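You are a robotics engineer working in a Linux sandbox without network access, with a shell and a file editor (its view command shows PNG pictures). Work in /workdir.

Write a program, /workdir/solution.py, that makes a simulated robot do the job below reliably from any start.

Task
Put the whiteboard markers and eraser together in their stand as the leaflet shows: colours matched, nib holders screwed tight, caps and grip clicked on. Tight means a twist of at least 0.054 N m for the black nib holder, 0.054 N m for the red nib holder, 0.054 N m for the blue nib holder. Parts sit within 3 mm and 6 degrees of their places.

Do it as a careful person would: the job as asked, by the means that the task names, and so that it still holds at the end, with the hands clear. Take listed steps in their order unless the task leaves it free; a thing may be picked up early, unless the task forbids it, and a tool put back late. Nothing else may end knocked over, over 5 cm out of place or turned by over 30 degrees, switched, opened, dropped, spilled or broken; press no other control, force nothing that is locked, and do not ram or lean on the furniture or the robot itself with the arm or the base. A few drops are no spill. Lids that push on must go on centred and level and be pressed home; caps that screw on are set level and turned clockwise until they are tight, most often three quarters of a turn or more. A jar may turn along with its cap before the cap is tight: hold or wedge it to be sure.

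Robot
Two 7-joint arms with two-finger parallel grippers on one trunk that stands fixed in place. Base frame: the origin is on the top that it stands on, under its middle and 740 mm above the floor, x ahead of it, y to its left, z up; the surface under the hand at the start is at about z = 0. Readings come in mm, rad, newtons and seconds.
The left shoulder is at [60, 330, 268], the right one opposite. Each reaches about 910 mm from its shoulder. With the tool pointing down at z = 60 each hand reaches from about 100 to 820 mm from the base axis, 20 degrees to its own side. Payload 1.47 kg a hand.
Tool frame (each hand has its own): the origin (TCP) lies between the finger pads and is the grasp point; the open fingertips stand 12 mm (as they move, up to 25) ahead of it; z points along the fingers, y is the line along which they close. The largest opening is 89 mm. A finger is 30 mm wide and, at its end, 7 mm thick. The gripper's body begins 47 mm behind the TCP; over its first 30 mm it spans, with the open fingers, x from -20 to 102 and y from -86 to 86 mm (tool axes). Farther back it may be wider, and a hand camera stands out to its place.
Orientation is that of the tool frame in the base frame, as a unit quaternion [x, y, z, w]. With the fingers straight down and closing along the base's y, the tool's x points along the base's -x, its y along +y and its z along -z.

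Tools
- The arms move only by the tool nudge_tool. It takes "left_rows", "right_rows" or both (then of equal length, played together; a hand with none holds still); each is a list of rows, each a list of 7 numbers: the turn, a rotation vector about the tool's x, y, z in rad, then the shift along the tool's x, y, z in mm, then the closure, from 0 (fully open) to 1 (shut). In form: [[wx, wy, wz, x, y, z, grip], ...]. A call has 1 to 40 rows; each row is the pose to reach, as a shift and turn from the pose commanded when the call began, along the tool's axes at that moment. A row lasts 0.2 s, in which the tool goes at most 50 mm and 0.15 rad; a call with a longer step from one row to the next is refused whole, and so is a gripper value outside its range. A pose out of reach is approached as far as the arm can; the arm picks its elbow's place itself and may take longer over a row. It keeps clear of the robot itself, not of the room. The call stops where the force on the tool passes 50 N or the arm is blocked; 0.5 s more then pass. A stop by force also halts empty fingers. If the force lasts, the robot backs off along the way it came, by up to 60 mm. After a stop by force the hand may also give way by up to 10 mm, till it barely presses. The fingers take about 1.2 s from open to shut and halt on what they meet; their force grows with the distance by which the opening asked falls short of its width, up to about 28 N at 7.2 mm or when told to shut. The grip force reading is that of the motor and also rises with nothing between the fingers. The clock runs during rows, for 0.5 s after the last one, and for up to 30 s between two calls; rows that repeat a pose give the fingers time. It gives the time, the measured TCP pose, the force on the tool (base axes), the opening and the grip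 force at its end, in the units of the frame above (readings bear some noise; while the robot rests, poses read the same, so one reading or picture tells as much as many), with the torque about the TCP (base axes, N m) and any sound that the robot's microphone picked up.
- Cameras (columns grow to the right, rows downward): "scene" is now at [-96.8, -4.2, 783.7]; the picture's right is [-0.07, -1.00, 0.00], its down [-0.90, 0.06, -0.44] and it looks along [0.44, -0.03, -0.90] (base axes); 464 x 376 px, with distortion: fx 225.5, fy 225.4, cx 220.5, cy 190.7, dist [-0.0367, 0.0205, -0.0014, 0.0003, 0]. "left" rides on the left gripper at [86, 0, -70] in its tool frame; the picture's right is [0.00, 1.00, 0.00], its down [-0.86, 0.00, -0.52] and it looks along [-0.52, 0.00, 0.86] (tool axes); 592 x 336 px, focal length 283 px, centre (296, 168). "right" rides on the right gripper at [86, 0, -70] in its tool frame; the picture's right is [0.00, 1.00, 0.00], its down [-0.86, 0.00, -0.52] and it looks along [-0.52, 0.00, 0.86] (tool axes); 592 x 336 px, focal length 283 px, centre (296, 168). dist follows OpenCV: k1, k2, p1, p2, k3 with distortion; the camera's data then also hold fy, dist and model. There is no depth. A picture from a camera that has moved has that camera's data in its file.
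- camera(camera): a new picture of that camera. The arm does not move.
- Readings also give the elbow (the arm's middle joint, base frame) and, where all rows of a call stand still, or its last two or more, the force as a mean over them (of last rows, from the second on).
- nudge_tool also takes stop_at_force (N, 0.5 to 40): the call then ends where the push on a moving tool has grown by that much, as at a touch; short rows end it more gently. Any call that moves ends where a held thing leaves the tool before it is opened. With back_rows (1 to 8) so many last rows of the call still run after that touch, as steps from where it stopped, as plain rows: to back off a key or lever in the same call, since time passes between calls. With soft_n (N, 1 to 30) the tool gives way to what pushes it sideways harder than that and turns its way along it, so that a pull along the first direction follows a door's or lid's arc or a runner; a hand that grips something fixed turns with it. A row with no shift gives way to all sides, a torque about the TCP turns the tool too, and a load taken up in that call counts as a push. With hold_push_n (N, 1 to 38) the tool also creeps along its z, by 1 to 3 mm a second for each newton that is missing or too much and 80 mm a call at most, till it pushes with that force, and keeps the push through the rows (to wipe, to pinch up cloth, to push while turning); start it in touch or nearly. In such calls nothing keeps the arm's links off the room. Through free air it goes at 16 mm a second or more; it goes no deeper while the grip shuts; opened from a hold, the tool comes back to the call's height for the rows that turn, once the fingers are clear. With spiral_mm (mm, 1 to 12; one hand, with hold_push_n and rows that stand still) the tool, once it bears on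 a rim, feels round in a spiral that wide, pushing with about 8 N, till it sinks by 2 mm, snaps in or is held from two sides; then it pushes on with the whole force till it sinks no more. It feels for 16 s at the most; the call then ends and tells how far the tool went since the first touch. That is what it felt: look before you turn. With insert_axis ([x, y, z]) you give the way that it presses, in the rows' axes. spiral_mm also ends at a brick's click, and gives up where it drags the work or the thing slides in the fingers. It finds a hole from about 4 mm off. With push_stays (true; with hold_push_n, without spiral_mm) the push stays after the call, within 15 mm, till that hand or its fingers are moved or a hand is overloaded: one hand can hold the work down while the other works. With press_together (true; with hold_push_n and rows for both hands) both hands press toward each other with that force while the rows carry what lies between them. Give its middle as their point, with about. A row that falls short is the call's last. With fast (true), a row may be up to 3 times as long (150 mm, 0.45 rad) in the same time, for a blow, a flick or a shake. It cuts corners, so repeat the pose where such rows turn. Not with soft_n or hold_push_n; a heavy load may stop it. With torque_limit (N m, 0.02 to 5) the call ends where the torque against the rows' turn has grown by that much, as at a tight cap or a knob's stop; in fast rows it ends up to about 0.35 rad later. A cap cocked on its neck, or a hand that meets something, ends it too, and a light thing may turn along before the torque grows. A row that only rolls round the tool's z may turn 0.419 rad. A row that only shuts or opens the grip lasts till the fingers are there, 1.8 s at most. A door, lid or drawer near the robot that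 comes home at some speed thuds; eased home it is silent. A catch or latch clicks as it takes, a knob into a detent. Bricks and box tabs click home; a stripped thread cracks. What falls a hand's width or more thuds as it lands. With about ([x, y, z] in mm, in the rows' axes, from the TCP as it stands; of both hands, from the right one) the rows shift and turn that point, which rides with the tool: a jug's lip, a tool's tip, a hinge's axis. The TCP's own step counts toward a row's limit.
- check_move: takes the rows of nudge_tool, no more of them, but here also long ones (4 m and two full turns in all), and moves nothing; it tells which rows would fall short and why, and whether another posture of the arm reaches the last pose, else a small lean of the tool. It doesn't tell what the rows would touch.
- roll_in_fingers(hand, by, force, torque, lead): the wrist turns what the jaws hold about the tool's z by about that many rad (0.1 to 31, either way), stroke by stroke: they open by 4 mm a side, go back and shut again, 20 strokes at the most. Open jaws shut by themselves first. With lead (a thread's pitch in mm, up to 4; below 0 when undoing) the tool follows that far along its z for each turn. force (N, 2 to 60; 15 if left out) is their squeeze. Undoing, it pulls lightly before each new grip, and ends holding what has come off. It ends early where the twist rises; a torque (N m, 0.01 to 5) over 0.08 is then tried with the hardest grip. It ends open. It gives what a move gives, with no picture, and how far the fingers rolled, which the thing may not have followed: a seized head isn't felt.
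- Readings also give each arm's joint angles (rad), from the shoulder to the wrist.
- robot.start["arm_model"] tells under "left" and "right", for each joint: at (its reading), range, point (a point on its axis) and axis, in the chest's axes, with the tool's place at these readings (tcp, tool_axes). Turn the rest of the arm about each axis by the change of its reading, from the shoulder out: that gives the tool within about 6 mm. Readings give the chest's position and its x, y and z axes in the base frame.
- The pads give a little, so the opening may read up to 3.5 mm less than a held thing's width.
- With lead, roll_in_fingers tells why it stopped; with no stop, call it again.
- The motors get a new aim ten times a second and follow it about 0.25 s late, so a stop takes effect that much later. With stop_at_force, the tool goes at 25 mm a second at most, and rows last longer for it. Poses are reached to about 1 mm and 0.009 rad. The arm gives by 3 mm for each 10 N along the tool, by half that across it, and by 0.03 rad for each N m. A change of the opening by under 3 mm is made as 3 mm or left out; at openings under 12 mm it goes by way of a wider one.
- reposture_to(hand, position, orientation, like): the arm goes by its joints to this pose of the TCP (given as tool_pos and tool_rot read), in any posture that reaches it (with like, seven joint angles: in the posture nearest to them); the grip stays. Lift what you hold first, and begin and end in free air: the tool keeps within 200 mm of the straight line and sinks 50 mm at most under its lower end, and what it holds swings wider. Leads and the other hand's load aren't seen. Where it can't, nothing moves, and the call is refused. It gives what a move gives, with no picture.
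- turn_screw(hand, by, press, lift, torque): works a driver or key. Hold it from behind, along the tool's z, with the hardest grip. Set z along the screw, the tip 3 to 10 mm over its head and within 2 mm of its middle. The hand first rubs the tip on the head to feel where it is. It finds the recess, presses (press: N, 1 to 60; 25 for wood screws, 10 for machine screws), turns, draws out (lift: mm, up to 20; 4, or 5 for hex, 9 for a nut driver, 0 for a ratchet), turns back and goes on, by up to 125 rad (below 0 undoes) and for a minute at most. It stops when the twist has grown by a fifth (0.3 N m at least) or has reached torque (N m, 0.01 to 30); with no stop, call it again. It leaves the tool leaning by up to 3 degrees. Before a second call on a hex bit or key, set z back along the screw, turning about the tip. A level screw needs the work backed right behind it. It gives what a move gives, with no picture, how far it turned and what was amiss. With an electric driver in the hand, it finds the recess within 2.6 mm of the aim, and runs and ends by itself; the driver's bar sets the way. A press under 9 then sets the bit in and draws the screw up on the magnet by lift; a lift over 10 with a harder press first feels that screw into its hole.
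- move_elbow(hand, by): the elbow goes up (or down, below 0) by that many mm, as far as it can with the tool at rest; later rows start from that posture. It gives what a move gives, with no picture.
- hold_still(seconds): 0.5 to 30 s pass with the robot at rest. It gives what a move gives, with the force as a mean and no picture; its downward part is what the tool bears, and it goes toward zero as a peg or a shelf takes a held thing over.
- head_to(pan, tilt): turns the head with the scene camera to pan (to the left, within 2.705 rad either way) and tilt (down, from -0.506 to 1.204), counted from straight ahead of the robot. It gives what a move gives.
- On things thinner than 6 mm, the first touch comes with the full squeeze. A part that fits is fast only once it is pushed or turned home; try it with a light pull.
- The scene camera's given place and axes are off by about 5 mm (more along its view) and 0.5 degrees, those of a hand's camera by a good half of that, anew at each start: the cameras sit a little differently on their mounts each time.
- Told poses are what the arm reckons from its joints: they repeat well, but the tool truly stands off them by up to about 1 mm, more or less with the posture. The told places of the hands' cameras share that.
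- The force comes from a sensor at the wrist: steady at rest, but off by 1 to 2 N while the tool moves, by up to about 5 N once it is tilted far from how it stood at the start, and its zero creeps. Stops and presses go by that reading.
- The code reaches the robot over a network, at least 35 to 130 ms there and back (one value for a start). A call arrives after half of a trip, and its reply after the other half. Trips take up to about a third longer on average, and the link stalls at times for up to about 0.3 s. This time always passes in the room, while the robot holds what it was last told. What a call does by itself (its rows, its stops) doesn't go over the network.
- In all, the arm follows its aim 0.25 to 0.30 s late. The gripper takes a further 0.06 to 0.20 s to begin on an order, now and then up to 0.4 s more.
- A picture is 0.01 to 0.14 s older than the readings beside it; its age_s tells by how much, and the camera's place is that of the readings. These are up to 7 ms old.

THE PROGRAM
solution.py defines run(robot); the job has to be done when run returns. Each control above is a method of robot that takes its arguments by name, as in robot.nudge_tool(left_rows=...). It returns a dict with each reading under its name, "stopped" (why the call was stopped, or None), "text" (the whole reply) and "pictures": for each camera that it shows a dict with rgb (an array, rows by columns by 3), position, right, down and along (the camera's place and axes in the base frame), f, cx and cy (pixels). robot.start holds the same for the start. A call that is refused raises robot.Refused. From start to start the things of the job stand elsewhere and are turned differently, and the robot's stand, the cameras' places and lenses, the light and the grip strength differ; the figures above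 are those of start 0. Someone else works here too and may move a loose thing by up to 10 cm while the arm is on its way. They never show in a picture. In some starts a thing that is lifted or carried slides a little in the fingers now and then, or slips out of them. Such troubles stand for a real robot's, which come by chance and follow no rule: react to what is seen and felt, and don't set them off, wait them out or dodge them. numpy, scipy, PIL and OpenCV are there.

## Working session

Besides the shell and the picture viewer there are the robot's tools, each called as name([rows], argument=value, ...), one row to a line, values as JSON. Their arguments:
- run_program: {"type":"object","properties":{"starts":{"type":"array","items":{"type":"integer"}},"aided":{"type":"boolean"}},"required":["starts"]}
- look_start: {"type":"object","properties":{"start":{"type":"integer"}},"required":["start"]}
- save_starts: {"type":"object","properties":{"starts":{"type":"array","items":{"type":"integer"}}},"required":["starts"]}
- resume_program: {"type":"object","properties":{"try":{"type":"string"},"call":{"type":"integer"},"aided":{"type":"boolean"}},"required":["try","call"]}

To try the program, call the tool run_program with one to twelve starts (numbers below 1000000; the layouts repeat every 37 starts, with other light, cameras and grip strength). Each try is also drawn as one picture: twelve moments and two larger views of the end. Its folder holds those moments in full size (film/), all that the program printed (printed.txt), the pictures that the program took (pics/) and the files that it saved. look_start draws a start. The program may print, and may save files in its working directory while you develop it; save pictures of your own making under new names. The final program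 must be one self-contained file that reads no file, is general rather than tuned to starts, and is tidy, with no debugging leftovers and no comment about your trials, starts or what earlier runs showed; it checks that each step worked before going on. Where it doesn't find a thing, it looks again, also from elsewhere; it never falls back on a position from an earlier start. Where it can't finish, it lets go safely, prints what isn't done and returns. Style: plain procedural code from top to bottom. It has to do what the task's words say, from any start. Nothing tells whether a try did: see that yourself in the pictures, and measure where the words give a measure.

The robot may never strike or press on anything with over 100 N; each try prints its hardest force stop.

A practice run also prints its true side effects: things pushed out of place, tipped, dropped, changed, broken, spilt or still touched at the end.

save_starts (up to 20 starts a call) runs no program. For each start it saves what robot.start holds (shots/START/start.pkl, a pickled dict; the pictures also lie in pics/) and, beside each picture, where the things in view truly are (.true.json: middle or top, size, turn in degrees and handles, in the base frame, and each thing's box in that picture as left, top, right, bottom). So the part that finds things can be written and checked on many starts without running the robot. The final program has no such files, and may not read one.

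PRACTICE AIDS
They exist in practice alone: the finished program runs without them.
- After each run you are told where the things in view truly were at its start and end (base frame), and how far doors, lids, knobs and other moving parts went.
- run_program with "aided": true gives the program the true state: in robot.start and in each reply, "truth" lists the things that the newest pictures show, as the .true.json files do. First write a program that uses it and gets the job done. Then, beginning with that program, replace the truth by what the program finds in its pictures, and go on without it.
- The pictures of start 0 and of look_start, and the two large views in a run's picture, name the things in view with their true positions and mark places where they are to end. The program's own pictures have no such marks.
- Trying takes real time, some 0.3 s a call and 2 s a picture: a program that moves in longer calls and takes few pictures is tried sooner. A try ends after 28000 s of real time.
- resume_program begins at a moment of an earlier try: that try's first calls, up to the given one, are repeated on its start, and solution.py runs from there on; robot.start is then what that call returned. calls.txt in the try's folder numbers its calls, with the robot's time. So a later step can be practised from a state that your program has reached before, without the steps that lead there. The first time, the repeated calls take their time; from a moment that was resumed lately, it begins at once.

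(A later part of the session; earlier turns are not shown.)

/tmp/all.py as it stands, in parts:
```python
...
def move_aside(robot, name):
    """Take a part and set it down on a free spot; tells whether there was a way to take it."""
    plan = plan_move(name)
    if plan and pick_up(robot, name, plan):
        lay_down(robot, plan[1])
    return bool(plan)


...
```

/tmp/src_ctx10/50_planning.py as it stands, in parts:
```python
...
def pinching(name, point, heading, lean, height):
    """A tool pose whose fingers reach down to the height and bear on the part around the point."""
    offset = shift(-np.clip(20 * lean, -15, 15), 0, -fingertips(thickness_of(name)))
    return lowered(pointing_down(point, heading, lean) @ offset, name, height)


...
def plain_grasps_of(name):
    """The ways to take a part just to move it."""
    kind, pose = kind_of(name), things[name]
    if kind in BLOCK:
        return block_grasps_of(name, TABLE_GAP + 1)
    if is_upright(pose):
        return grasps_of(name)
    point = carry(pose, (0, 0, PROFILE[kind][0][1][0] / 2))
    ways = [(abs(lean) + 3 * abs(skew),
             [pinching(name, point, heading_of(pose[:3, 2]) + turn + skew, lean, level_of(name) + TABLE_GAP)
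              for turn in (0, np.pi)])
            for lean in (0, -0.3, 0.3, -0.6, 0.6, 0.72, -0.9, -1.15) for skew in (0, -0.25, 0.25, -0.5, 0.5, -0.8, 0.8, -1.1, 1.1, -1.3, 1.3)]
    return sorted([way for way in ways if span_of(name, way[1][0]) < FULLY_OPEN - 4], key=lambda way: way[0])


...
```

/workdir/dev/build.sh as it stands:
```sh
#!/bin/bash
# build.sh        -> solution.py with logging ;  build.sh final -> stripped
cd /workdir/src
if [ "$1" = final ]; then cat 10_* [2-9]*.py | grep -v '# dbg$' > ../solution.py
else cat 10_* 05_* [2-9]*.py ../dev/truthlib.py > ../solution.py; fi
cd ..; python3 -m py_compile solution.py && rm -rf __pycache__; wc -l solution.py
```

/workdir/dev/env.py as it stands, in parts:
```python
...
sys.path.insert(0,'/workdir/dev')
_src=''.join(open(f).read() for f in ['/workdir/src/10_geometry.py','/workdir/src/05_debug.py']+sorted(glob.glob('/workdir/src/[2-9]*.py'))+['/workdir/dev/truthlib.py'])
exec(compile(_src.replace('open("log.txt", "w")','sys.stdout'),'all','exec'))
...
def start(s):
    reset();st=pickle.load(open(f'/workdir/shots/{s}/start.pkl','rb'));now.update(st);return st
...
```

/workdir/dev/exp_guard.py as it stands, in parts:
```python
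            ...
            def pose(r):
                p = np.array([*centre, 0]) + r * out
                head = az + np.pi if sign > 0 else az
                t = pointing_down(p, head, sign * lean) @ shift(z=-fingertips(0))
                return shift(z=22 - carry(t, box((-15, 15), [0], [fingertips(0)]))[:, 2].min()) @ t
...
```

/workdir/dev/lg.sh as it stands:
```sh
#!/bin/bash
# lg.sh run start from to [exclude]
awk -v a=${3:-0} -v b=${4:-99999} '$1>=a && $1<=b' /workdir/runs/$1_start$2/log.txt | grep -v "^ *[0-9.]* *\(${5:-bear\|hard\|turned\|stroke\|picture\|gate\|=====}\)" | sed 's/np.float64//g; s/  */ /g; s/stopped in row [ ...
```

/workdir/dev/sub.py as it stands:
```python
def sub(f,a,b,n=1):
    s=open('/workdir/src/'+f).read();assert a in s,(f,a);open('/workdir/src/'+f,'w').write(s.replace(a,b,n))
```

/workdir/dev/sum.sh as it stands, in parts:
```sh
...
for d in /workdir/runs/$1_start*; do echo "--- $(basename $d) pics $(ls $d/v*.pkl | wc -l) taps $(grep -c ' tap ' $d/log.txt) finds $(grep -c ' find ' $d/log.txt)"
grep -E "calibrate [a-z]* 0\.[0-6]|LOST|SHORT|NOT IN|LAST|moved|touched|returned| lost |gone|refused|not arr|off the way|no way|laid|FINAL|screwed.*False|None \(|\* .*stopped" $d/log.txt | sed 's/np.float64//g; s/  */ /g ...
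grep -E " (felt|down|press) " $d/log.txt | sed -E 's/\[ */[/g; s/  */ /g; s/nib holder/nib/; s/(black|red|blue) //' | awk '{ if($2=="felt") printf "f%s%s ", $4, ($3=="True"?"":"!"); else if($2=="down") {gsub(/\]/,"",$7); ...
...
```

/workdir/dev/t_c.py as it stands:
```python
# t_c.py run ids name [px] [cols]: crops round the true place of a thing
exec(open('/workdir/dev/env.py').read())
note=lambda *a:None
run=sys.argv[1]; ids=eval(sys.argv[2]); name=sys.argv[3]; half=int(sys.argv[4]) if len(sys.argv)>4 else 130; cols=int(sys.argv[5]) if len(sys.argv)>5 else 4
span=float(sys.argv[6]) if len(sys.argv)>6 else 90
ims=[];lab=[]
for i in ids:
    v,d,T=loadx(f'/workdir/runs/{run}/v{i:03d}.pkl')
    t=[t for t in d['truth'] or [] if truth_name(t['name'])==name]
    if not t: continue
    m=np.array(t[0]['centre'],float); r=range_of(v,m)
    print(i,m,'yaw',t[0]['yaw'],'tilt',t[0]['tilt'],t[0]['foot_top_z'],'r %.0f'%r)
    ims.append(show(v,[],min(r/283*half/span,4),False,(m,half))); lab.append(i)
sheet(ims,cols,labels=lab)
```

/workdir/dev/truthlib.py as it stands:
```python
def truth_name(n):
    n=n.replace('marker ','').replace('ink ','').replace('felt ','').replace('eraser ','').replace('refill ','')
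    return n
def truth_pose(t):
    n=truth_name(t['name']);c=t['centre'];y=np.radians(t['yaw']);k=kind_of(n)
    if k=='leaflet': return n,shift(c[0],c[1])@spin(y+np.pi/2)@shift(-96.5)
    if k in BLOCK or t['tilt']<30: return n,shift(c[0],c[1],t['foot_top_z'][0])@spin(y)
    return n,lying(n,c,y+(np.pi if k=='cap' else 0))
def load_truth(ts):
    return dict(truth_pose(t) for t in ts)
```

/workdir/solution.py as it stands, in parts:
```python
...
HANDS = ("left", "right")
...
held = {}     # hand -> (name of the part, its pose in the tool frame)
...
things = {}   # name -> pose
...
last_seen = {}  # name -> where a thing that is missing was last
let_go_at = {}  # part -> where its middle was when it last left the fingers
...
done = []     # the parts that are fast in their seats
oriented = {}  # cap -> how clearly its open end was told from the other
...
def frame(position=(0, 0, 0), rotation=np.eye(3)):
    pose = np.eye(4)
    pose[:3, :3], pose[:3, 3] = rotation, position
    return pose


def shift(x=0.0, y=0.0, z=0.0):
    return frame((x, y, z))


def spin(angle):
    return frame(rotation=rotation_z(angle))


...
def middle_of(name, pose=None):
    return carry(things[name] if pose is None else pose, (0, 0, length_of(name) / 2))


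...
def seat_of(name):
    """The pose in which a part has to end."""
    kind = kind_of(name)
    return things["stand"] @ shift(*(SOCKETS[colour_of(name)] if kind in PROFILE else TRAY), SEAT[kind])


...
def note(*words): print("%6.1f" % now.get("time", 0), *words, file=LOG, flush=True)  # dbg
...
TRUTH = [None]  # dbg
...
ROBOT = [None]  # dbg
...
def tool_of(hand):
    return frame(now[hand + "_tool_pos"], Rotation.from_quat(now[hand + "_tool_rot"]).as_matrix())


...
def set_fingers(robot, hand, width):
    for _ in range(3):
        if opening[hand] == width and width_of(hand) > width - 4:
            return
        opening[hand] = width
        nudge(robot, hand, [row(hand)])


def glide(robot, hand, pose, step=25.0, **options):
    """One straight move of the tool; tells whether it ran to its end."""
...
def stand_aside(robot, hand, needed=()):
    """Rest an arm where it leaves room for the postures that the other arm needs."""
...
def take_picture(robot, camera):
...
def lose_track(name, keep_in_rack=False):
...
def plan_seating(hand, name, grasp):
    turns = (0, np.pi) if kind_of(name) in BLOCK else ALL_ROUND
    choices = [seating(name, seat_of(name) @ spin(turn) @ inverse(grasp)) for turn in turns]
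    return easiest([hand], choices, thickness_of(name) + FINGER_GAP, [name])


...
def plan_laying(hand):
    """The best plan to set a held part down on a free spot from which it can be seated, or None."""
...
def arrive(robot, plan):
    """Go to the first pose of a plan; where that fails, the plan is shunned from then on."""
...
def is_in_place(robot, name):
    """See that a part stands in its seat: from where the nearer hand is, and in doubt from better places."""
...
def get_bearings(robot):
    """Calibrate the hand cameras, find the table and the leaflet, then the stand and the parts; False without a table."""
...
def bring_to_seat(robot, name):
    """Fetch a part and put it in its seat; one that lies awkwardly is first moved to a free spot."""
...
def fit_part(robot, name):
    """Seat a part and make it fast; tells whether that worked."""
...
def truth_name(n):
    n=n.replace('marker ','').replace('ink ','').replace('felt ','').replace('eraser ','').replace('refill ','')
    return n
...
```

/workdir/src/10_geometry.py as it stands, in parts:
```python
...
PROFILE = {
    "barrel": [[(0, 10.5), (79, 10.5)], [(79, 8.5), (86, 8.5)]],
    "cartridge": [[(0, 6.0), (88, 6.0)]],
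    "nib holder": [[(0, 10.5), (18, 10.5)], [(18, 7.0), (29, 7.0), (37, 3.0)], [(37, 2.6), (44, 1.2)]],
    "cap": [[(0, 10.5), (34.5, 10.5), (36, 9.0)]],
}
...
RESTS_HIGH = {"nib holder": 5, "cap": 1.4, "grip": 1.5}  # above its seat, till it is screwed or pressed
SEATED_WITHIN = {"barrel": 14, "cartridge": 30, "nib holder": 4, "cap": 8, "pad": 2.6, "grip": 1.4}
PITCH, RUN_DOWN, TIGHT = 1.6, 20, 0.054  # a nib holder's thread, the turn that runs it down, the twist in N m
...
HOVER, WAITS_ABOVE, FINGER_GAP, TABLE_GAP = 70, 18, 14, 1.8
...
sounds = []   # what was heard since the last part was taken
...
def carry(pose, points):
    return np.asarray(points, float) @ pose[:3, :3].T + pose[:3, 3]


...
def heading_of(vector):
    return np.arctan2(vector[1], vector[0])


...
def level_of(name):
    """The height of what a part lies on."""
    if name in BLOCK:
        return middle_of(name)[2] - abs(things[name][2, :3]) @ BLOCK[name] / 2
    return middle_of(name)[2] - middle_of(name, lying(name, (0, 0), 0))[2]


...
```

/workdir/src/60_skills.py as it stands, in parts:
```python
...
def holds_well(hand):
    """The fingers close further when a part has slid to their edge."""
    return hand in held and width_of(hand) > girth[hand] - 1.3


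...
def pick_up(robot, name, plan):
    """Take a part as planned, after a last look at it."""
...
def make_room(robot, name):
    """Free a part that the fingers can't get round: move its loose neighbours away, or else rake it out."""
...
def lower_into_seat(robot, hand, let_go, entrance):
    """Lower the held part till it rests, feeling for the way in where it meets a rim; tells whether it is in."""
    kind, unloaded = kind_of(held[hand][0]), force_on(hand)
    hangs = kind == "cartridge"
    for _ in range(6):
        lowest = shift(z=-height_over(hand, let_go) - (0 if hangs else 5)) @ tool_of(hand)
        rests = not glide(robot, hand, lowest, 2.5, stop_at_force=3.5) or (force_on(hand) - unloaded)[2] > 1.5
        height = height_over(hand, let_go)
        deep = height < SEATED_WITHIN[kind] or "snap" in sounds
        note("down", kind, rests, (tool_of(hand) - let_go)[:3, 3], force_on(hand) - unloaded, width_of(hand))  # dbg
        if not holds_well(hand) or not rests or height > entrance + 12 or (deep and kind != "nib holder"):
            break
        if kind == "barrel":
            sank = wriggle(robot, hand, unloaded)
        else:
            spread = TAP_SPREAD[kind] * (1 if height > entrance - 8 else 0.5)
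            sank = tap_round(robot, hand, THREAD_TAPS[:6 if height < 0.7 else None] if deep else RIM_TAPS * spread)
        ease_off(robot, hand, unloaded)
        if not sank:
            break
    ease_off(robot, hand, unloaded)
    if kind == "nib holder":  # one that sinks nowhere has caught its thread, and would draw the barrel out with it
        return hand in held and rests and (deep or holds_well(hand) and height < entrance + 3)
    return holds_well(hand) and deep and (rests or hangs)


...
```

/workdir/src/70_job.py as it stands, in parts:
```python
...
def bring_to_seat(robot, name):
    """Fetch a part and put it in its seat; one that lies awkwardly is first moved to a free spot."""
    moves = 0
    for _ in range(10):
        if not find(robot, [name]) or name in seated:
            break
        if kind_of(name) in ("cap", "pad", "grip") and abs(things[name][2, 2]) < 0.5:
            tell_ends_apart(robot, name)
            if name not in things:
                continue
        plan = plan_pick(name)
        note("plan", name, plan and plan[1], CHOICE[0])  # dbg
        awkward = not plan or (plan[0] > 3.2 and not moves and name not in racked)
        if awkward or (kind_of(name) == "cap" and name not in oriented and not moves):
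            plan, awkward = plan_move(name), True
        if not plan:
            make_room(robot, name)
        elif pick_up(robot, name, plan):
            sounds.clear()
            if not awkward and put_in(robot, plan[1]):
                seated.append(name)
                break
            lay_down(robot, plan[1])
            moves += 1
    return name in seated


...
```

View /workdir/view/a.png

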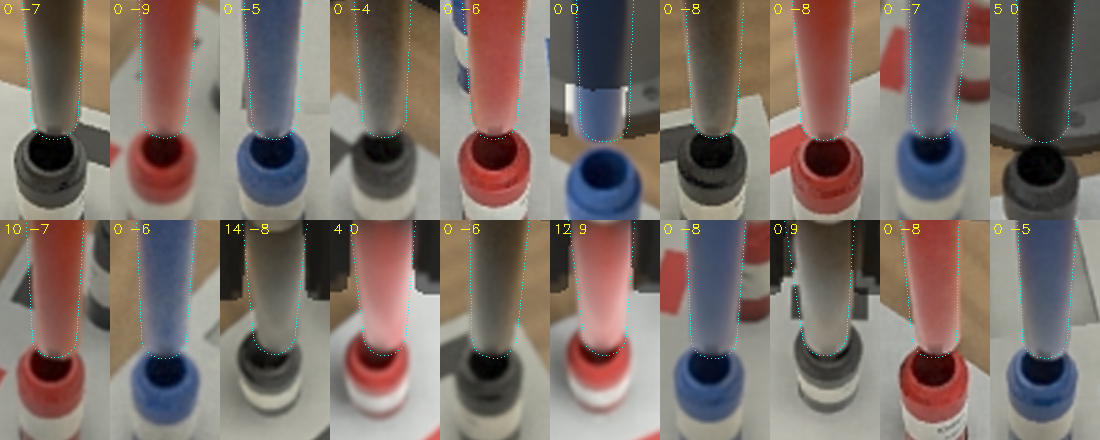

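```bash
cd /workdir; cat runs/0{29,30,33,36,37,38,39,45,46}_start*/log.txt | grep "down cartridge" | sed 's/.*down cartridge //; s/[][]/ /g' | awk '{printf "%s %.0f\n",$1,$4}' | sort | uniq -c | sort -k2,2 -k3,3n | awk '{printf "%s:%s×%s  ",$2,$3,$1}'; echo; python3 dev/t_c.py 046_start367 "[21,22,23,24,25,26,28,33,34,35,36,37,38,39,40,41,42,43,44,45]" "black cartridge" 130 4 110 | cut -c1-90
```

```text
False:-1×37  False:0×67  False:-0×77  False:1×19  True:8×1  True:11×1  True:56×1  True:60×1  True:63×1  True:65×1  True:66×9  True:67×1  True:69×4  True:70×25  True:71×2  
21 [ 179. -319.   64.] yaw -86.0 tilt 58 [34.0, 93.0] r 267
22 [ 179. -319.   63.] yaw -87.0 tilt 58 [34.0, 92.0] r 268
23 [ 179. -319.   63.] yaw -87.0 tilt 59 [34.0, 92.0] r 305
24 [ 179. -320.   63.] yaw -88.0 tilt 59 [34.0, 92.0] r 224
25 [ 180. -320.   61.] yaw -90.0 tilt 62 [34.0, 88.0] r 507
26 [ 151. -361.    6.] yaw -146.0 tilt 90 [-2.0, 14.0] r 497
28 [ 151. -361.    6.] yaw -146.0 tilt 90 [-2.0, 14.0] r 404
33 [ 151. -361.    6.] yaw -146.0 tilt 90 [-2.0, 14.0] r 1049
34 [ 151. -361.    6.] yaw -146.0 tilt 90 [-2.0, 14.0] r 390
35 [ 151. -361.    6.] yaw -146.0 tilt 90 [-2.0, 14.0] r 175
36 [ 151. -361.    6.] yaw -146.0 tilt 90 [-2.0, 14.0] r 176
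37 [ 151. -361.    6.] yaw -146.0 tilt 90 [-2.0, 14.0] r 175
38 [ 151. -361.    6.] yaw -146.0 tilt 90 [-2.0, 14.0] r 186
39 [ 151. -361.    6.] yaw -146.0 tilt 90 [-2.0, 14.0] r 177
40 [ 151. -361.    6.] yaw -146.0 tilt 90 [-2.0, 14.0] r 179
41 [ 151. -361.    6.] yaw -146.0 tilt 90 [-2.0, 14.0] r 182
42 [ 151. -361.    6.] yaw -146.0 tilt 90 [-2.0, 14.0] r 179
43 [ 151. -361.    6.] yaw -146.0 tilt 90 [-2.0, 14.0] r 605
44 [ 151. -361.    6.] yaw -146.0 tilt 90 [-2.0, 14.0] r 325
45 [ 151. -361.    6.] yaw -146.0 tilt 90 [-2.0, 14.0] r 353
```

View /workdir/view/a.png

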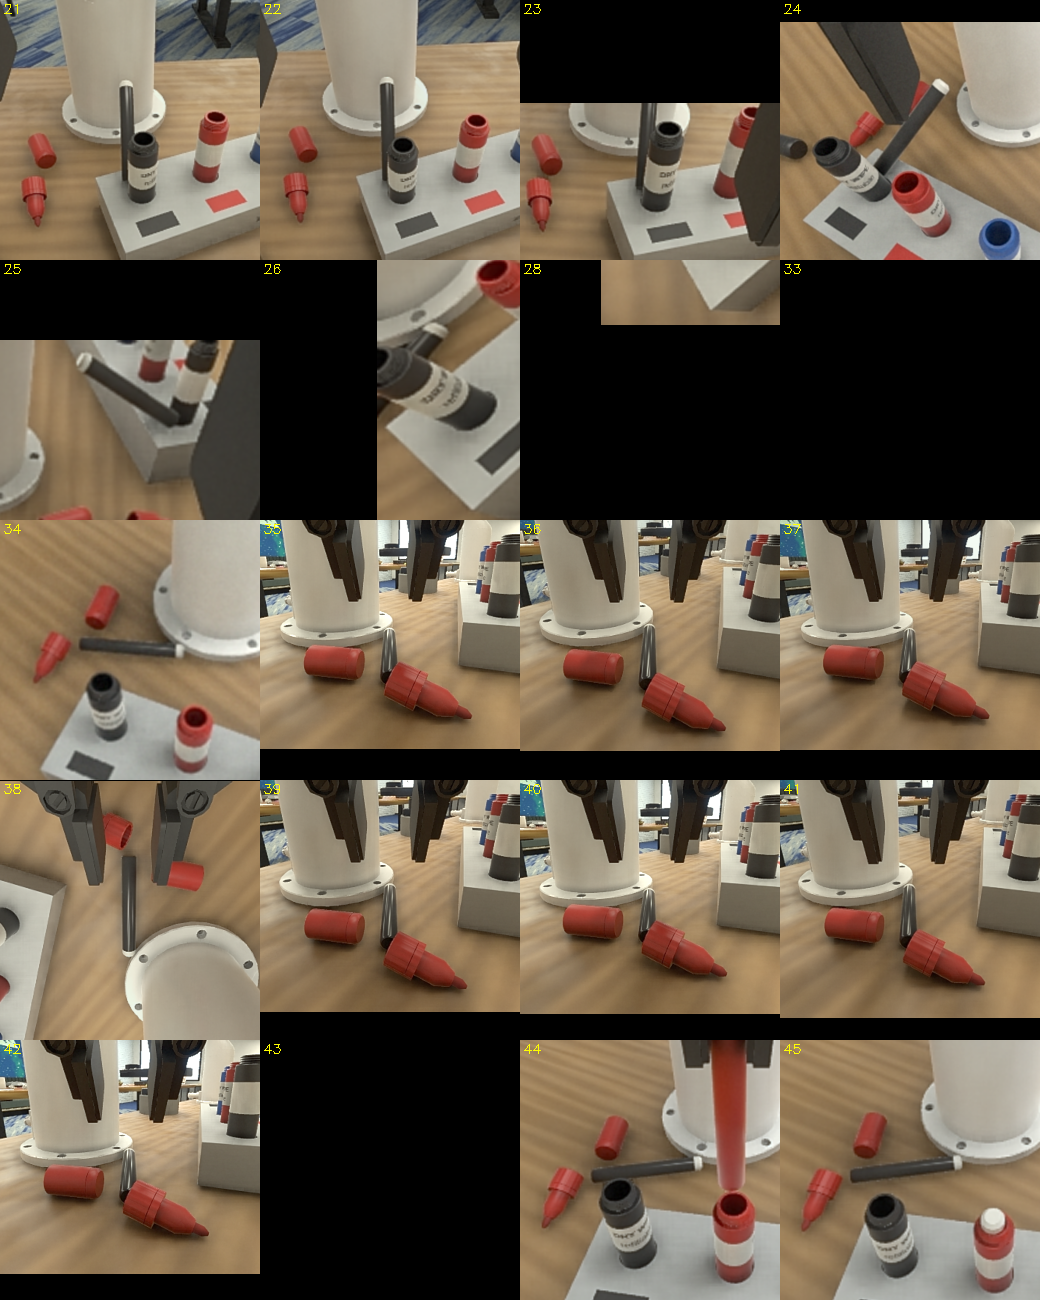

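```bash
cd /workdir; W=130 dev/lg.sh 046 367 413 560 'bear\|follow\|hard\|turned\|stroke\|shade\|calib\|shown' | head -60
```

```text
 413.8 picture 33 left
 413.8 find 1 black cartridge spot [ 125. -350. 10.] doubt 338
 426.9 picture 34 left
 426.9 noted black cartridge ['[-2.4 0.6 -0. ]'] r 391 
 426.9 noted black nib holder ['[-2.3 -0.3 0.1]'] r 332 
 426.9 plan black cartridge None (0.75, (0.12), (0.48))
 443.9 picture 35 right
 443.9 noted red nib holder ['[-0.2 -1.7 0.1]'] r 116 
 443.9 tracked black cartridge 0.9 0.43103448275862066
 443.9 noted black cartridge ['[-1.4 1.2 -0. ]'] r 176 
 449.0 SHORT black cartridge [ 11.34 -16.87 22.38]
 450.4 plan black cartridge None (0.72, (0.71), (0.71))
 455.6 picture 36 right
 455.6 noted red nib holder ['[-0.5 -1.8 0.1]'] r 122 
 455.6 noted red cap ['[-0.2 -0.7 -0.5]'] r 153 oriented
 455.6 tracked black cartridge 0.8428571428571429 0.546875
 455.6 noted black cartridge ['[-1.5 0.6 -0. ]'] r 177 
 460.3 SHORT black cartridge [ 10.51 -16.25 28.66]
 461.5 plan black cartridge None (0.6, (0.97), (0.97))
 465.1 picture 37 right
 465.1 noted red nib holder ['[-0.5 -1.8 0.1]'] r 117 
 465.1 tracked black cartridge 0.8775510204081632 0.4260869565217391
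 465.1 noted black cartridge ['[-1.6 0.9 -0. ]'] r 177 
 469.0 SHORT black cartridge [ 11.56 -15.81 22.38]
 470.5 plan black cartridge None (0.72, (1.22), (1.22))
 478.4 picture 38 right
 478.4 noted black cartridge ['[ 0. 0.1 -0. ]'] r 187 
 482.9 SHORT black cartridge [ 8.26 -11.94 10.48]
 484.6 plan black cartridge None (0.9, (1.1), (1.1))
 492.9 picture 39 right
 492.9 noted red nib holder ['[-0.2 -1.4 0.1]'] r 123 
 492.9 noted red cap ['[ 0.2 -0.4 -0.5]'] r 154 oriented
 492.9 tracked black cartridge 0.8133333333333334 0.5769230769230769
 492.9 noted black cartridge ['[ 1.1 -2.3 -0. ]'] r 175 
 499.4 SHORT black cartridge [ 8.52 -12.76 22.06]
 500.9 plan black cartridge None (0.6, (1.59), (1.59))
 504.6 picture 40 right
 504.6 noted red nib holder ['[-0. -2.2 0.1]'] r 119 
 504.6 tracked black cartridge 0.8333333333333334 0.4576271186440678
 504.6 noted black cartridge ['[ 2.8 -5.3 -0. ]'] r 173 
 509.4 SHORT black cartridge [ 6.27 -10.74 14.98]
 511.0 plan black cartridge None (0.72, (1.86), (1.86))
 514.2 picture 41 right
 514.2 noted red nib holder ['[-0.8 -1.7 0.1]'] r 127 
 514.2 noted red cap ['[-0.4 -0.7 -0.5]'] r 158 oriented
 514.2 tracked black cartridge 0.8405797101449275 0.552
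 514.2 noted black cartridge ['[ 0.8 -2.9 -0. ]'] r 180 
 519.3 SHORT black cartridge [ 9.05 -12.15 22.76]
 520.7 plan black cartridge None (0.6, (1.98), (1.98))
 529.3 picture 42 right
 529.3 noted red nib holder ['[-0. -2. 0.1]'] r 119 
 529.3 tracked black cartridge 0.8392857142857143 0.47058823529411764
 529.3 noted black cartridge ['[ 4. -7.1 -0. ]'] r 172 
 534.5 SHORT black cartridge [ 5.44 -7.38 11.38]
 536.2 ===== red cartridge
 536.2 plan red cartridge right (0.75, (0.25), (0.6))
 549.1 picture 43 right
 556.1 gripped red cartridge right 12.0 [0.21 0.1 0.02] [-0.1 -0.5 0.5]
```

```bash
cd /workdir; for f in runs/0{29,30,33,36,37,38,39,45,46}_start*/log.txt; do grep -H -E "down cartridge True \[.* (5[56]|6[23]|1[01])\.[0-9]* *\] \[" $f | cut -c1-110; done; grep -E "down cartridge|tap|shown .*cartridge|NOT IN" runs/039_start100/log.txt | head -20 | cut -c1-100
```

```text
runs/036_start64/log.txt: 665.2 down cartridge True [-0.95  3.15 63.36] [-0.3  0.5  0.5] 12.1
runs/036_start64/log.txt: 672.7 down cartridge True [-2.75  3.75 11.36] [0.4 0.7 0.6] 12.1
runs/036_start68/log.txt: 382.9 down cartridge True [ 0.1  -0.94 56.17] [0.1 0.1 1.1] 12.0
 108.8    tap -27.7 [422.5  88.5] [0.  0.  0.5]
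 144.6    tap -28.1 [420.   30.5] [-0.3  0.1  0.5]
 178.6    tap -27.0 [416.  -27.6] [-0.1 -0.3  0.5]
 228.8 down cartridge False [-0.59 -0.08  0.26] [ 0.1  0.1 -0.1] 12.0
 233.1    shown black cartridge 0.99
 253.5 down cartridge True [-0.03 -0.31 70.16] [ 0.1 -0.3  0.8] 12.0
 254.6    tap -0.3 [417.2  27.4] [-0.3  0.2  6.7]
 256.2    tap -0.1 [416.1  28.7] [-0.6  0.2  6.2]
 257.9    tap -0.1 [416.9  26.6] [-0.6  0.   5.9]
 259.5    tap -3.7 [417.4  29.7] [-0.1  0.4  0.1]
 265.6 down cartridge False [ 0.57  0.69 -0.24] [ 0.1  0.3 -0.1] 12.0
 269.7    shown red cartridge 0.99
 292.4 down cartridge True [-0.08 -0.66 70.06] [0.2 0.2 0.8] 12.0
 293.5    tap -0.3 [413.3 -29.2] [-0.3  0.1  5.1]
 295.1    tap -0.2 [412.2 -28.9] [-0.4  0.2  5.2]
 296.8    tap -0.2 [413.  -30.6] [-0.3  0.1  4.9]
 298.4    tap -3.9 [414.  -27.3] [-0.2 -0.1  0. ]
 304.5 down cartridge False [1.52 1.04 0.66] [0.3 0.2 0.1] 12.0
 308.6    shown blue cartridge 0.99
 734.9    tap -0.4 [397.8  16.7] [1.  1.2 6.7]
```

```bash
cd /workdir; cat > /tmp/e.py <<'EOF'
exec(open('/workdir/dev/sub.py').read())
sub('10_geometry.py','"cartridge": 30, "nib holder": 4','"cartridge": 4, "nib holder": 4')
sub('60_skills.py','''        if not holds_well(hand) or not rests or height > entrance + 12 or (deep and kind != "nib holder"):
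            break
''','''        astray = height > entrance + 12 or (hangs and height < entrance - 4.5)  # a cartridge that low is beside the barrel
        if not holds_well(hand) or not rests or astray or (deep and kind != "nib holder"):
            break
''')
sub('50_planning.py','''    point = carry(pose, (0, 0, PROFILE[kind][0][1][0] / 2))
    ways = [(abs(lean) + 3 * abs(skew),
             [pinching(name, point, heading_of(pose[:3, 2]) + turn + skew, lean, level_of(name) + TABLE_GAP)
              for turn in (0, np.pi)])
            for lean in (0, -0.3, 0.3, -0.6, 0.6, 0.72, -0.9, -1.15) for skew in (0, -0.25, 0.25, -0.5, 0.5, -0.8, 0.8, -1.1, 1.1, -1.3, 1.3)]
''','''    forms = [(0, skew) for skew in (0, -0.25, 0.25, -0.5, 0.5, -0.8, 0.8, -1.1, 1.1, -1.3, 1.3)]
    forms += [(along, 0) for along in (-26, 26) if name in slots]
    ways = [(abs(lean) + 3 * abs(skew) + abs(along) / 100,
             [pinching(name, carry(pose, (0, 0, PROFILE[kind][0][1][0] / 2 + along)), heading_of(pose[:3, 2]) + turn + skew,
                       lean, level_of(name) + TABLE_GAP) for turn in (0, np.pi)])
            for lean in (0, -0.3, 0.3, -0.6, 0.6, 0.72, -0.9, -1.15) for along, skew in forms]
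''')
sub('70_job.py','''    moves = 0
''','''    moves = misses = 0
''')
sub('70_job.py','''        if not plan:
            make_room(robot, name)
        elif pick_up(robot, name, plan):
            sounds.clear()
''','''        if not plan or misses == 3 and name not in racked:
            make_room(robot, name)
            misses = 0
        elif not pick_up(robot, name, plan):
            misses += 1
        else:
            sounds.clear()
''')
sub('70_job.py','''            moves += 1
''','''            moves, misses = moves + 1, 0
''')
sub('70_job.py','range(10)','range(12)')
EOF
python3 /tmp/e.py; sed -n '/^def bring_to_seat/,/^def run/p' src/70_job.py; cat dev/exp_drop.py 2>/dev/null | head -50
```

```text
def bring_to_seat(robot, name):
    """Fetch a part and put it in its seat; one that lies awkwardly is first moved to a free spot."""
    moves = misses = 0
    for _ in range(12):
        if not find(robot, [name]) or name in seated:
            break
        if kind_of(name) in ("cap", "pad", "grip") and abs(things[name][2, 2]) < 0.5:
            tell_ends_apart(robot, name)
            if name not in things:
                continue
        plan = plan_pick(name)
        note("plan", name, plan and plan[1], CHOICE[0])  # dbg
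        awkward = not plan or (plan[0] > 3.2 and not moves and name not in racked)
        if awkward or (kind_of(name) == "cap" and name not in oriented and not moves):
            plan, awkward = plan_move(name), True
        if not plan or misses == 3 and name not in racked:
            make_room(robot, name)
            misses = 0
        elif not pick_up(robot, name, plan):
            misses += 1
        else:
            sounds.clear()
            if not awkward and put_in(robot, plan[1]):
                seated.append(name)
                break
            lay_down(robot, plan[1])
            moves, misses = moves + 1, 0
    return name in seated


def fit_part(robot, name):
    """Seat a part and make it fast; tells whether that worked."""
    fasten = {"nib holder": screw_tight, "cap": press_home, "grip": press_home}.get(kind_of(name))
    for attempt in range(5):
        if not (name in seated or bring_to_seat(robot, name)) or not find(robot, []):
            return False
        if fasten and fasten(robot, name):
            return True
        if not is_in_place(robot, name):
            note("NOT IN PLACE", name)  # dbg
            lose_track(name)
        elif not fasten:
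            return True
        elif attempt % 2 and fasten is press_home:
            move_aside(robot, name)
    return False


def run(robot):


real_put_in, DROPS = put_in, {}


def put_in(robot, hand):
    name, grasp = held[hand]
    if name in DROPS:
        where = DROPS.pop(name)
        if where == 1:
            plan = plan_seating(hand, name, grasp); arrive(robot, plan)
            glide(robot, hand, shift(*luck.uniform(-25, 25, 2)) @ tool_of(hand))
        elif where == 2:
            plan = plan_laying(hand); arrive(robot, plan)
            glide(robot, hand, shift(*luck.uniform(-25, 25, 2), 40) @ tool_of(hand))
        else:
            glide(robot, hand, shift(*luck.uniform(-30, 30, 2), 35) @ tool_of(hand))
        note("DROP", name, where, tool_of(hand)[:3, 3])
        set_fingers(robot, hand, 45); set_fingers(robot, hand, 0)
        return False
    return real_put_in(robot, hand)


def run(robot):
    global luck
    ROBOT[0] = robot
    luck = np.random.default_rng(int(abs(robot.start["left_tool_pos"][0] * 10)))
    DROPS.update({PARTS[luck.integers(3)]: luck.integers(3), PARTS[3 + luck.integers(3)]: luck.integers(3)})
    get_bearings(robot)
    for _, step_parts in itertools.groupby(PARTS[:6], kind_of):
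        for name in 2 * list(step_parts):
            if name not in done: note("=====", name)
            if name not in done and RESTS_ON[name] in done + ["stand"] and fit_part(robot, name):
                done.append(name)
                things[name] = seat_of(name)
    for hand in HANDS:
        stand_aside(robot, hand)
    take_picture(robot, "scene"); note("FINAL", done)
```

```bash
cd /workdir; cat > dev/exp_block2.py <<'EOF'


real_put_in, DROPS = put_in, {}


def true_block(name):
    return [(t["centre"], t["yaw"], t["tilt"]) for t in TRUTH[0] or [] if truth_name(t["name"]) == name]


def put_in(robot, hand):
    name, grasp = held[hand]
    if name in DROPS:
        where = DROPS.pop(name)
        if where == 0:
            plan = plan_seating(hand, name, grasp); arrive(robot, plan)
            glide(robot, hand, shift(*luck.uniform(-20, 20, 2), luck.uniform(-20, 20)) @ tool_of(hand) @ spin(luck.uniform(-.4, .4)))
        else:
            plan = plan_laying(hand); arrive(robot, plan)
            glide(robot, hand, shift(z=luck.uniform(70, 130)) @ tool_of(hand))
            glide(robot, hand, tool_of(hand) @ frame(rotation=Rotation.from_rotvec(luck.uniform(-.9, .9, 3) * (1, 1, .3)).as_matrix()))
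        if hand not in held: return False
        held.pop(hand); oriented.pop(name, None)
        last_seen[name] = let_go_at[name] = middle_of(name, tool_of(hand) @ grasp)
        note("DROP", name, where, let_go_at[name])
        set_fingers(robot, hand, 70)
        return False
    return real_put_in(robot, hand)


real_note_part = note_part


def note_part(view, name, pose):
    real_note_part(view, name, pose)
    if name in let_go_at: note("      TRUE", true_block(name))


def run(robot):
    global luck
    ROBOT[0] = robot
    luck = np.random.default_rng(int(abs(robot.start["left_tool_pos"][0] * 10 + robot.start["pictures"]["left"]["f"] * 100)))
    get_bearings(robot)
    for name in ("pad", "grip"):
        for trial in range(3):
            DROPS[name] = (0, 1, int(luck.integers(2)))[trial]
            note("=====", name, trial)
            ok = bring_to_seat(robot, name) or bring_to_seat(robot, name)
            shown = ok and is_in_place(robot, name)
            note("RESULT", name, ok, shown, true_block(name), seat_of(name)[:3, 3])
            if not ok: break
            if not shown: lose_track(name)
            elif trial < 2: move_aside(robot, name)
        if not fit_part(robot, name): break
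        done.append(name); things[name] = seat_of(name)
    for hand in HANDS:
        stand_aside(robot, hand)
    take_picture(robot, "scene"); note("FINAL", done)
EOF
dev/build.sh; cat dev/exp_block2.py >> solution.py
```

```text
2287 solution.py
```

run_program(starts=[371,376,382,389,395,402], aided=true)

```text
start 371: the program ran to its end; ended at 390 s after 227 calls; force stops 0; side effects: none; picture: runs/048_start371/film.png
truly, at the start (base frame, mm): marker stand middle [186.0, -234.0, 18.0], turned 97.0 degrees; black marker barrel middle [183.0, -515.0, 48.0], turned 89.0 degrees; black ink cartridge middle [128.0, -459.0, 49.0], turned 89.0 degrees; red marker barrel middle [184.0, -460.0, 48.0], turned 89.0 degrees; red ink cartridge middle [126.0, -569.0, 49.0], turned 89.0 degrees; blue marker barrel middle [182.0, -570.0, 48.0], turned 89.0 degrees; blue ink cartridge middle [127.0, -514.0, 49.0], turned 89.0 degrees; felt pad middle [376.0, -12.0, 9.0], turned -101.0 degrees; black nib holder middle [158.0, -39.0, 9.0], turned -176.0 degrees; black marker cap middle [93.0, 80.0, 11.0], turned -17.0 degrees; red nib holder middle [79.0, -38.0, 9.0], turned 167.0 degrees; red marker cap middle [-35.0, -108.0, 11.0], turned -61.0 degrees; blue nib holder middle [350.0, 114.0, 9.0], turned -47.0 degrees; blue marker cap middle [11.0, -234.0, 11.0], turned 88.0 degrees; eraser grip middle [190.0, 88.0, 10.0], turned -58.0 degrees; refill rack middle [155.0, -515.0, 15.0], turned 89.0 degrees
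truly, at the end (base frame, mm):

start 376: the program ran to its end; ended at 293 s after 179 calls; force stops 0; side effects: none; picture: runs/048_start376/film.png
truly, at the start (base frame, mm): marker stand middle [248.0, 181.0, 18.0], turned -175.0 degrees; black marker barrel middle [250.0, 345.0, 48.0], turned -57.0 degrees; black ink cartridge middle [326.0, 329.0, 49.0], turned -57.0 degrees; red marker barrel middle [279.0, 299.0, 48.0], turned -57.0 degrees; blue ink cartridge middle [297.0, 375.0, 49.0], turned -57.0 degrees; felt pad middle [131.0, -97.0, 9.0], turned -11.0 degrees; black nib holder middle [114.0, -4.0, 9.0], turned -180.0 degrees; black marker cap middle [249.0, -22.0, 11.0], turned 72.0 degrees; red nib holder middle [252.0, -163.0, 9.0], turned -59.0 degrees; red marker cap middle [185.0, 22.0, 11.0], turned 22.0 degrees; blue nib holder middle [260.0, -310.0, 9.0], turned 162.0 degrees; blue marker cap middle [230.0, -241.0, 11.0], turned -90.0 degrees; eraser grip middle [472.0, -144.0, 10.0], turned -57.0 degrees; leaflet middle [569.0, 166.0, 133.0], turned -97.0 degrees; refill rack middle [273.0, 360.0, 15.0], turned -57.0 degrees
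truly, at the end (base frame, mm): marker stand middle [248.0, 181.0, 18.0], turned -175.0 degrees; black marker barrel middle [250.0, 345.0, 48.0], turned -57.0 degrees; black ink cartridge middle [326.0, 329.0, 49.0], turned -57.0 degrees; red marker barrel middle [279.0, 299.0, 48.0], turned -57.0 degrees; red ink cartridge middle [267.0, 421.0, 49.0], turned -57.0 degrees; blue marker barrel middle [220.0, 391.0, 48.0], turned -57.0 degrees; blue ink cartridge middle [297.0, 375.0, 49.0], turned -57.0 degrees; felt pad middle [161.0, 173.0, 40.0], turned 5.0 degrees; black nib holder middle [114.0, -4.0, 9.0], turned -180.0 degrees; black marker cap middle [249.0, -22.0, 11.0], turned 72.0 degrees; red nib holder middle [252.0, -163.0, 9.0], turned -59.0 degrees; red marker cap middle [185.0, 22.0, 11.0], turned 22.0 degrees; blue nib holder middle [260.0, -310.0, 9.0], turned 162.0 degrees; blue marker cap middle [230.0, -241.0, 11.0], turned -90.0 degrees; eraser grip middle [178.0, 240.0, 10.0], turned 1.0 degrees

start 382: the program ran to its end; ended at 566 s after 329 calls; force stops 0; side effects: none; picture: runs/048_start382/film.png
truly, at the start (base frame, mm): marker stand middle [260.0, 248.0, 18.0], turned -89.0 degrees; black marker barrel middle [144.0, 538.0, 48.0], turned -87.0 degrees; black ink cartridge middle [202.0, 486.0, 49.0], turned -87.0 degrees; red marker barrel middle [146.0, 483.0, 48.0], turned -87.0 degrees; red ink cartridge middle [197.0, 596.0, 49.0], turned -87.0 degrees; blue marker barrel middle [141.0, 593.0, 48.0], turned -87.0 degrees; blue ink cartridge middle [200.0, 541.0, 49.0], turned -87.0 degrees; felt pad middle [436.0, -22.0, 9.0], turned 98.0 degrees; black nib holder middle [438.0, 169.0, 9.0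], turned 78.0 degrees; black marker cap middle [265.0, 25.0, 11.0], turned 63.0 degrees; red nib holder middle [357.0, 228.0, 9.0], turned -87.0 degrees; red marker cap middle [430.0, 87.0, 11.0], turned -116.0 degrees; blue nib holder middle [171.0, -86.0, 9.0], turned -90.0 degrees; blue marker cap middle [346.0, 372.0, 11.0], turned 64.0 degrees; eraser grip middle [72.0, 170.0, 10.0], turned -64.0 degrees; refill rack middle [172.0, 540.0, 15.0], turned -87.0 degrees
truly, at the end (base frame, mm): marker stand middle [260.0, 248.0, 18.0], turned -89.0 degrees; felt pad middle [261.0, 160.0, 40.0], turned 91.0 degrees; black nib holder middle [438.0, 169.0, 9.0], turned 78.0 degrees; black marker cap middle [265.0, 25.0, 11.0], turned 63.0 degrees; red nib holder middle [357.0, 228.0, 9.0], turned -87.0 degrees; red marker cap middle [430.0, 87.0, 11.0], turned -116.0 degrees; blue nib holder middle [133.0, -99.0, 9.0], turned 44.0 degrees; blue marker cap middle [346.0, 372.0, 11.0], turned 64.0 degrees; eraser grip middle [261.0, 160.0, 55.0], turned 91.0 degrees

start 389: the program ran to its end; ended at 541 s after 331 calls; force stops 0; side effects: none; picture: runs/048_start389/film.png
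truly, at the start (base frame, mm): marker stand middle [264.0, -157.0, 18.0], turned -89.0 degrees; black marker barrel middle [364.0, 155.0, 48.0], turned -102.0 degrees; black ink cartridge middle [407.0, 90.0, 49.0], turned -102.0 degrees; red marker barrel middle [353.0, 101.0, 48.0], turned -102.0 degrees; red ink cartridge middle [430.0, 197.0, 49.0], turned -102.0 degrees; blue marker barrel middle [375.0, 209.0, 48.0], turned -102.0 degrees; blue ink cartridge middle [419.0, 144.0, 49.0], turned -102.0 degrees; felt pad middle [398.0, -167.0, 9.0], turned 3.0 degrees; black nib holder middle [361.0, -248.0, 9.0], turned -166.0 degrees; black marker cap middle [225.0, -350.0, 11.0], turned 38.0 degrees; red nib holder middle [155.0, -78.0, 9.0], turned 117.0 degrees; red marker cap middle [404.0, -331.0, 11.0], turned 65.0 degrees; blue marker cap middle [186.0, -189.0, 11.0], turned 99.0 degrees; eraser grip middle [298.0, -457.0, 10.0], turned 104.0 degrees; leaflet middle [587.0, -20.0, 133.0], turned -94.0 degrees; refill rack middle [391.0, 149.0, 15.0], turned -102.0 degrees
truly, at the end (base frame, mm): marker stand middle [264.0, -157.0, 18.0], turned -89.0 degrees; black marker barrel middle [364.0, 155.0, 48.0], turned -102.0 degrees; black ink cartridge middle [407.0, 90.0, 49.0], turned -102.0 degrees; red marker barrel middle [353.0, 101.0, 48.0], turned -102.0 degrees; red ink cartridge middle [430.0, 197.0, 49.0], turned -102.0 degrees; blue marker barrel middle [375.0, 209.0, 48.0], turned -102.0 degrees; blue ink cartridge middle [419.0, 143.0, 49.0], turned -100.0 degrees; felt pad middle [265.0, -244.0, 40.0], turned -89.0 degrees; black nib holder middle [506.0, -270.0, 9.0], turned 91.0 degrees; black marker cap middle [225.0, -350.0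, 11.0], turned 38.0 degrees; red nib holder middle [155.0, -78.0, 9.0], turned 117.0 degrees; red marker cap middle [404.0, -331.0, 11.0], turned 65.0 degrees; blue nib holder middle [142.0, -501.0, 9.0], turned 107.0 degrees; blue marker cap middle [186.0, -189.0, 11.0], turned 99.0 degrees; eraser grip middle [265.0, -244.0, 55.0], turned 91.0 degrees

start 395: the program ran to its end; ended at 624 s after 361 calls; force stops 0; side effects: none; picture: runs/048_start395/film.png
truly, at the start (base frame, mm): marker stand middle [275.0, 250.0, 18.0], turned -90.0 degrees; black marker barrel middle [170.0, 509.0, 48.0], turned -96.0 degrees; black ink cartridge middle [221.0, 448.0, 49.0], turned -96.0 degrees; red marker barrel middle [165.0, 454.0, 48.0], turned -96.0 degrees; red ink cartridge middle [231.0, 558.0, 49.0], turned -96.0 degrees; blue marker barrel middle [176.0, 563.0, 48.0], turned -96.0 degrees; blue ink cartridge middle [226.0, 503.0, 49.0], turned -96.0 degrees; felt pad middle [440.0, 270.0, 9.0], turned -66.0 degrees; black nib holder middle [244.0, -37.0, 9.0], turned 167.0 degrees; black marker cap middle [151.0, -54.0, 11.0], turned 143.0 degrees; red nib holder middle [167.0, 115.0, 9.0], turned -39.0 degrees; red marker cap middle [145.0, 175.0, 11.0], turned 148.0 degrees; blue nib holder middle [389.0, 148.0, 9.0], turned 34.0 degrees; blue marker cap middle [439.0, 6.0, 11.0], turned 143.0 degrees; eraser grip middle [353.0, 28.0, 10.0], turned 56.0 degrees; refill rack middle [198.0, 506.0, 15.0], turned -96.0 degrees
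truly, at the end (base frame, mm): marker stand middle [275.0, 250.0, 18.0], turned -90.0 degrees; felt pad middle [275.0, 161.0, 40.0], turned -90.0 degrees; black nib holder middle [244.0, -37.0, 9.0], turned 167.0 degrees; black marker cap middle [151.0, -54.0, 11.0], turned 143.0 degrees; red nib holder middle [167.0, 115.0, 9.0], turned -39.0 degrees; red marker cap middle [25.0, 57.0, 11.0], turned -121.0 degrees; blue nib holder middle [388.0, 149.0, 9.0], turned 66.0 degrees; blue marker cap middle [439.0, 6.0, 11.0], turned 143.0 degrees; eraser grip middle [275.0, 161.0, 55.0], turned -90.0 degrees

start 402: the program ran to its end; ended at 614 s after 361 calls; force stops 0; side effects: none; picture: runs/048_start402/film.png
truly, at the start (base frame, mm): marker stand middle [275.0, -50.0, 18.0], turned -90.0 degrees; black marker barrel middle [286.0, 220.0, 48.0], turned -56.0 degrees; black ink cartridge middle [364.0, 206.0, 49.0], turned -56.0 degrees; red marker barrel middle [317.0, 174.0, 48.0], turned -56.0 degrees; red ink cartridge middle [302.0, 297.0, 49.0], turned -56.0 degrees; blue marker barrel middle [256.0, 266.0, 48.0], turned -56.0 degrees; blue ink cartridge middle [333.0, 251.0, 49.0], turned -56.0 degrees; felt pad middle [390.0, -249.0, 9.0], turned -132.0 degrees; black nib holder middle [149.0, -212.0, 9.0], turned 164.0 degrees; black marker cap middle [154.0, -39.0, 11.0], turned -131.0 degrees; red nib holder middle [425.0, -47.0, 9.0], turned 115.0 degrees; red marker cap middle [392.0, -121.0, 11.0], turned -63.0 degrees; blue nib holder middle [92.0, -60.0, 9.0], turned -86.0 degrees; blue marker cap middle [364.0, 46.0, 11.0], turned 124.0 degrees; eraser grip middle [360.0, -412.0, 10.0], turned 31.0 degrees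; refill rack middle [310.0, 236.0, 15.0], turned -56.0 degrees
truly, at the end (base frame, mm): marker stand middle [275.0, -50.0, 18.0], turned -90.0 degrees; black marker barrel middle [286.0, 220.0, 48.0], turned -56.0 degrees; black ink cartridge middle [364.0, 206.0, 49.0], turned -56.0 degrees; red marker barrel middle [317.0, 174.0, 48.0], turned -56.0 degrees; red ink cartridge middle [302.0, 297.0, 49.0], turned -56.0 degrees; blue marker barrel middle [256.0, 266.0, 48.0], turned -56.0 degrees; blue ink cartridge middle [333.0, 251.0, 49.0], turned -56.0 degrees; felt pad middle [276.0, -137.0, 40.0], turned -90.0 degrees; black nib holder middle [38.0, -155.0, 9.0], turned 154.0 degrees; black marker cap middle [154.0, -39.0, 11.0], turned -131.0 degrees; red nib holder middle [425.0, -47.0, 9.0], turned 115.0 degrees; red marker cap middle [392.0, -121.0, 11.0], turned -63.0 degrees; blue nib holder middle [92.0, -60.0, 9.0], turned -86.0 degrees; blue marker cap middle [364.0, 46.0, 11.0], turned 124.0 degrees; eraser grip middle [276.0, -137.0, 55.0], turned -90.0 degrees
```

```bash
cd /workdir; for s in 371 376 382 389 395 402; do echo "== $s"; grep -E "=====|DROP|RESULT|LOST|FINAL| plan |SHORT|moved|laid|rake |on stand|NOT IN" runs/048_start$s/log.txt | sed 's/np.float64//g; s/  */ /g' | awk '{ if ($2=="=====") printf "\n%s %s%s: ", $1, $3, $4; else if ($2=="plan") printf "p%s ", substr($4,1,1); else if ($2=="RESULT") printf "=> %s %s ", $4, $5; else if ($2=="on") printf "onstand "; else if ($2=="laid") printf "laid(%s) ", $3; else if ($2=="DROP") printf "DROP%s ", $4; else printf "%s ", $2 }'; echo; done
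```

```text
== 371

50.2 pad0: pl DROP0 onstand pN onstand laid(pad) pl => True True 
138.0 pad1: => True True 
138.0 pad2: => True True 
138.0 grip0: pl DROP0 pN moved pN laid(blue) pN laid(red) pN laid(red) pN moved pN pN pN pN pN pN pN pN pN pN pN pN pN pN pN pN pN pN => False False pN pN pN pN pN pN pN pN pN pN pN pN FINAL 
== 376

51.4 pad0: pr DROP0 onstand pN onstand laid(pad) pr => True True 
148.7 pad1: => True True 
148.7 pad2: => True True 
148.7 grip0: pr DROP0 pN pN pN pN pN pN pN pN pN pN pN pN pN pN pN pN pN pN pN pN pN pN pN => False False pN pN pN pN pN pN pN pN pN pN pN pN FINAL 
== 382

33.4 pad0: pr pr DROP0 onstand pN onstand laid(pad) pr => True True 
165.7 pad1: => True True 
165.7 pad2: => True True 
165.7 grip0: pr DROP0 pN laid(grip) pN laid(grip) pr => True True laid(grip) 
351.1 grip1: pr DROP1 pl moved pl => True True laid(grip) 
483.9 grip2: pr DROP0 pr => True True FINAL 
== 389

28.3 pad0: pl DROP0 onstand pN onstand laid(pad) pl => True True 
123.9 pad1: => True True 
123.9 pad2: => True True 
123.9 grip0: pr DROP0 pN laid(grip) pN laid(grip) pl => True True laid(grip) 
332.8 grip1: pl DROP1 pN laid(grip) pl => True True laid(grip) 
440.5 grip2: pl DROP1 pl LOST pl => True True FINAL 
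== 395

38.0 pad0: pl SHORT pl pl DROP0 onstand pN onstand laid(pad) pr LOST pr => True True 
170.0 pad1: => True True 
170.0 pad2: => True True 
170.0 grip0: pr DROP0 pr => True True laid(grip) 
256.3 grip1: pr DROP1 pN laid(grip) pN laid(grip) pr => True True laid(grip) 
440.7 grip2: pr DROP0 pN laid(grip) pN laid(grip) pr => True True FINAL 
== 402

18.7 pad0: pr DROP0 onstand pN onstand laid(pad) pl => True True 
116.0 pad1: => True True 
116.0 pad2: => True True 
116.0 grip0: pr DROP0 pl => True True laid(grip) 
237.1 grip1: pl DROP1 pN laid(grip) pN laid(grip) pr => True True laid(grip) 
417.9 grip2: pl DROP0 pN laid(grip) pN laid(grip) pl => True True FINAL 
```

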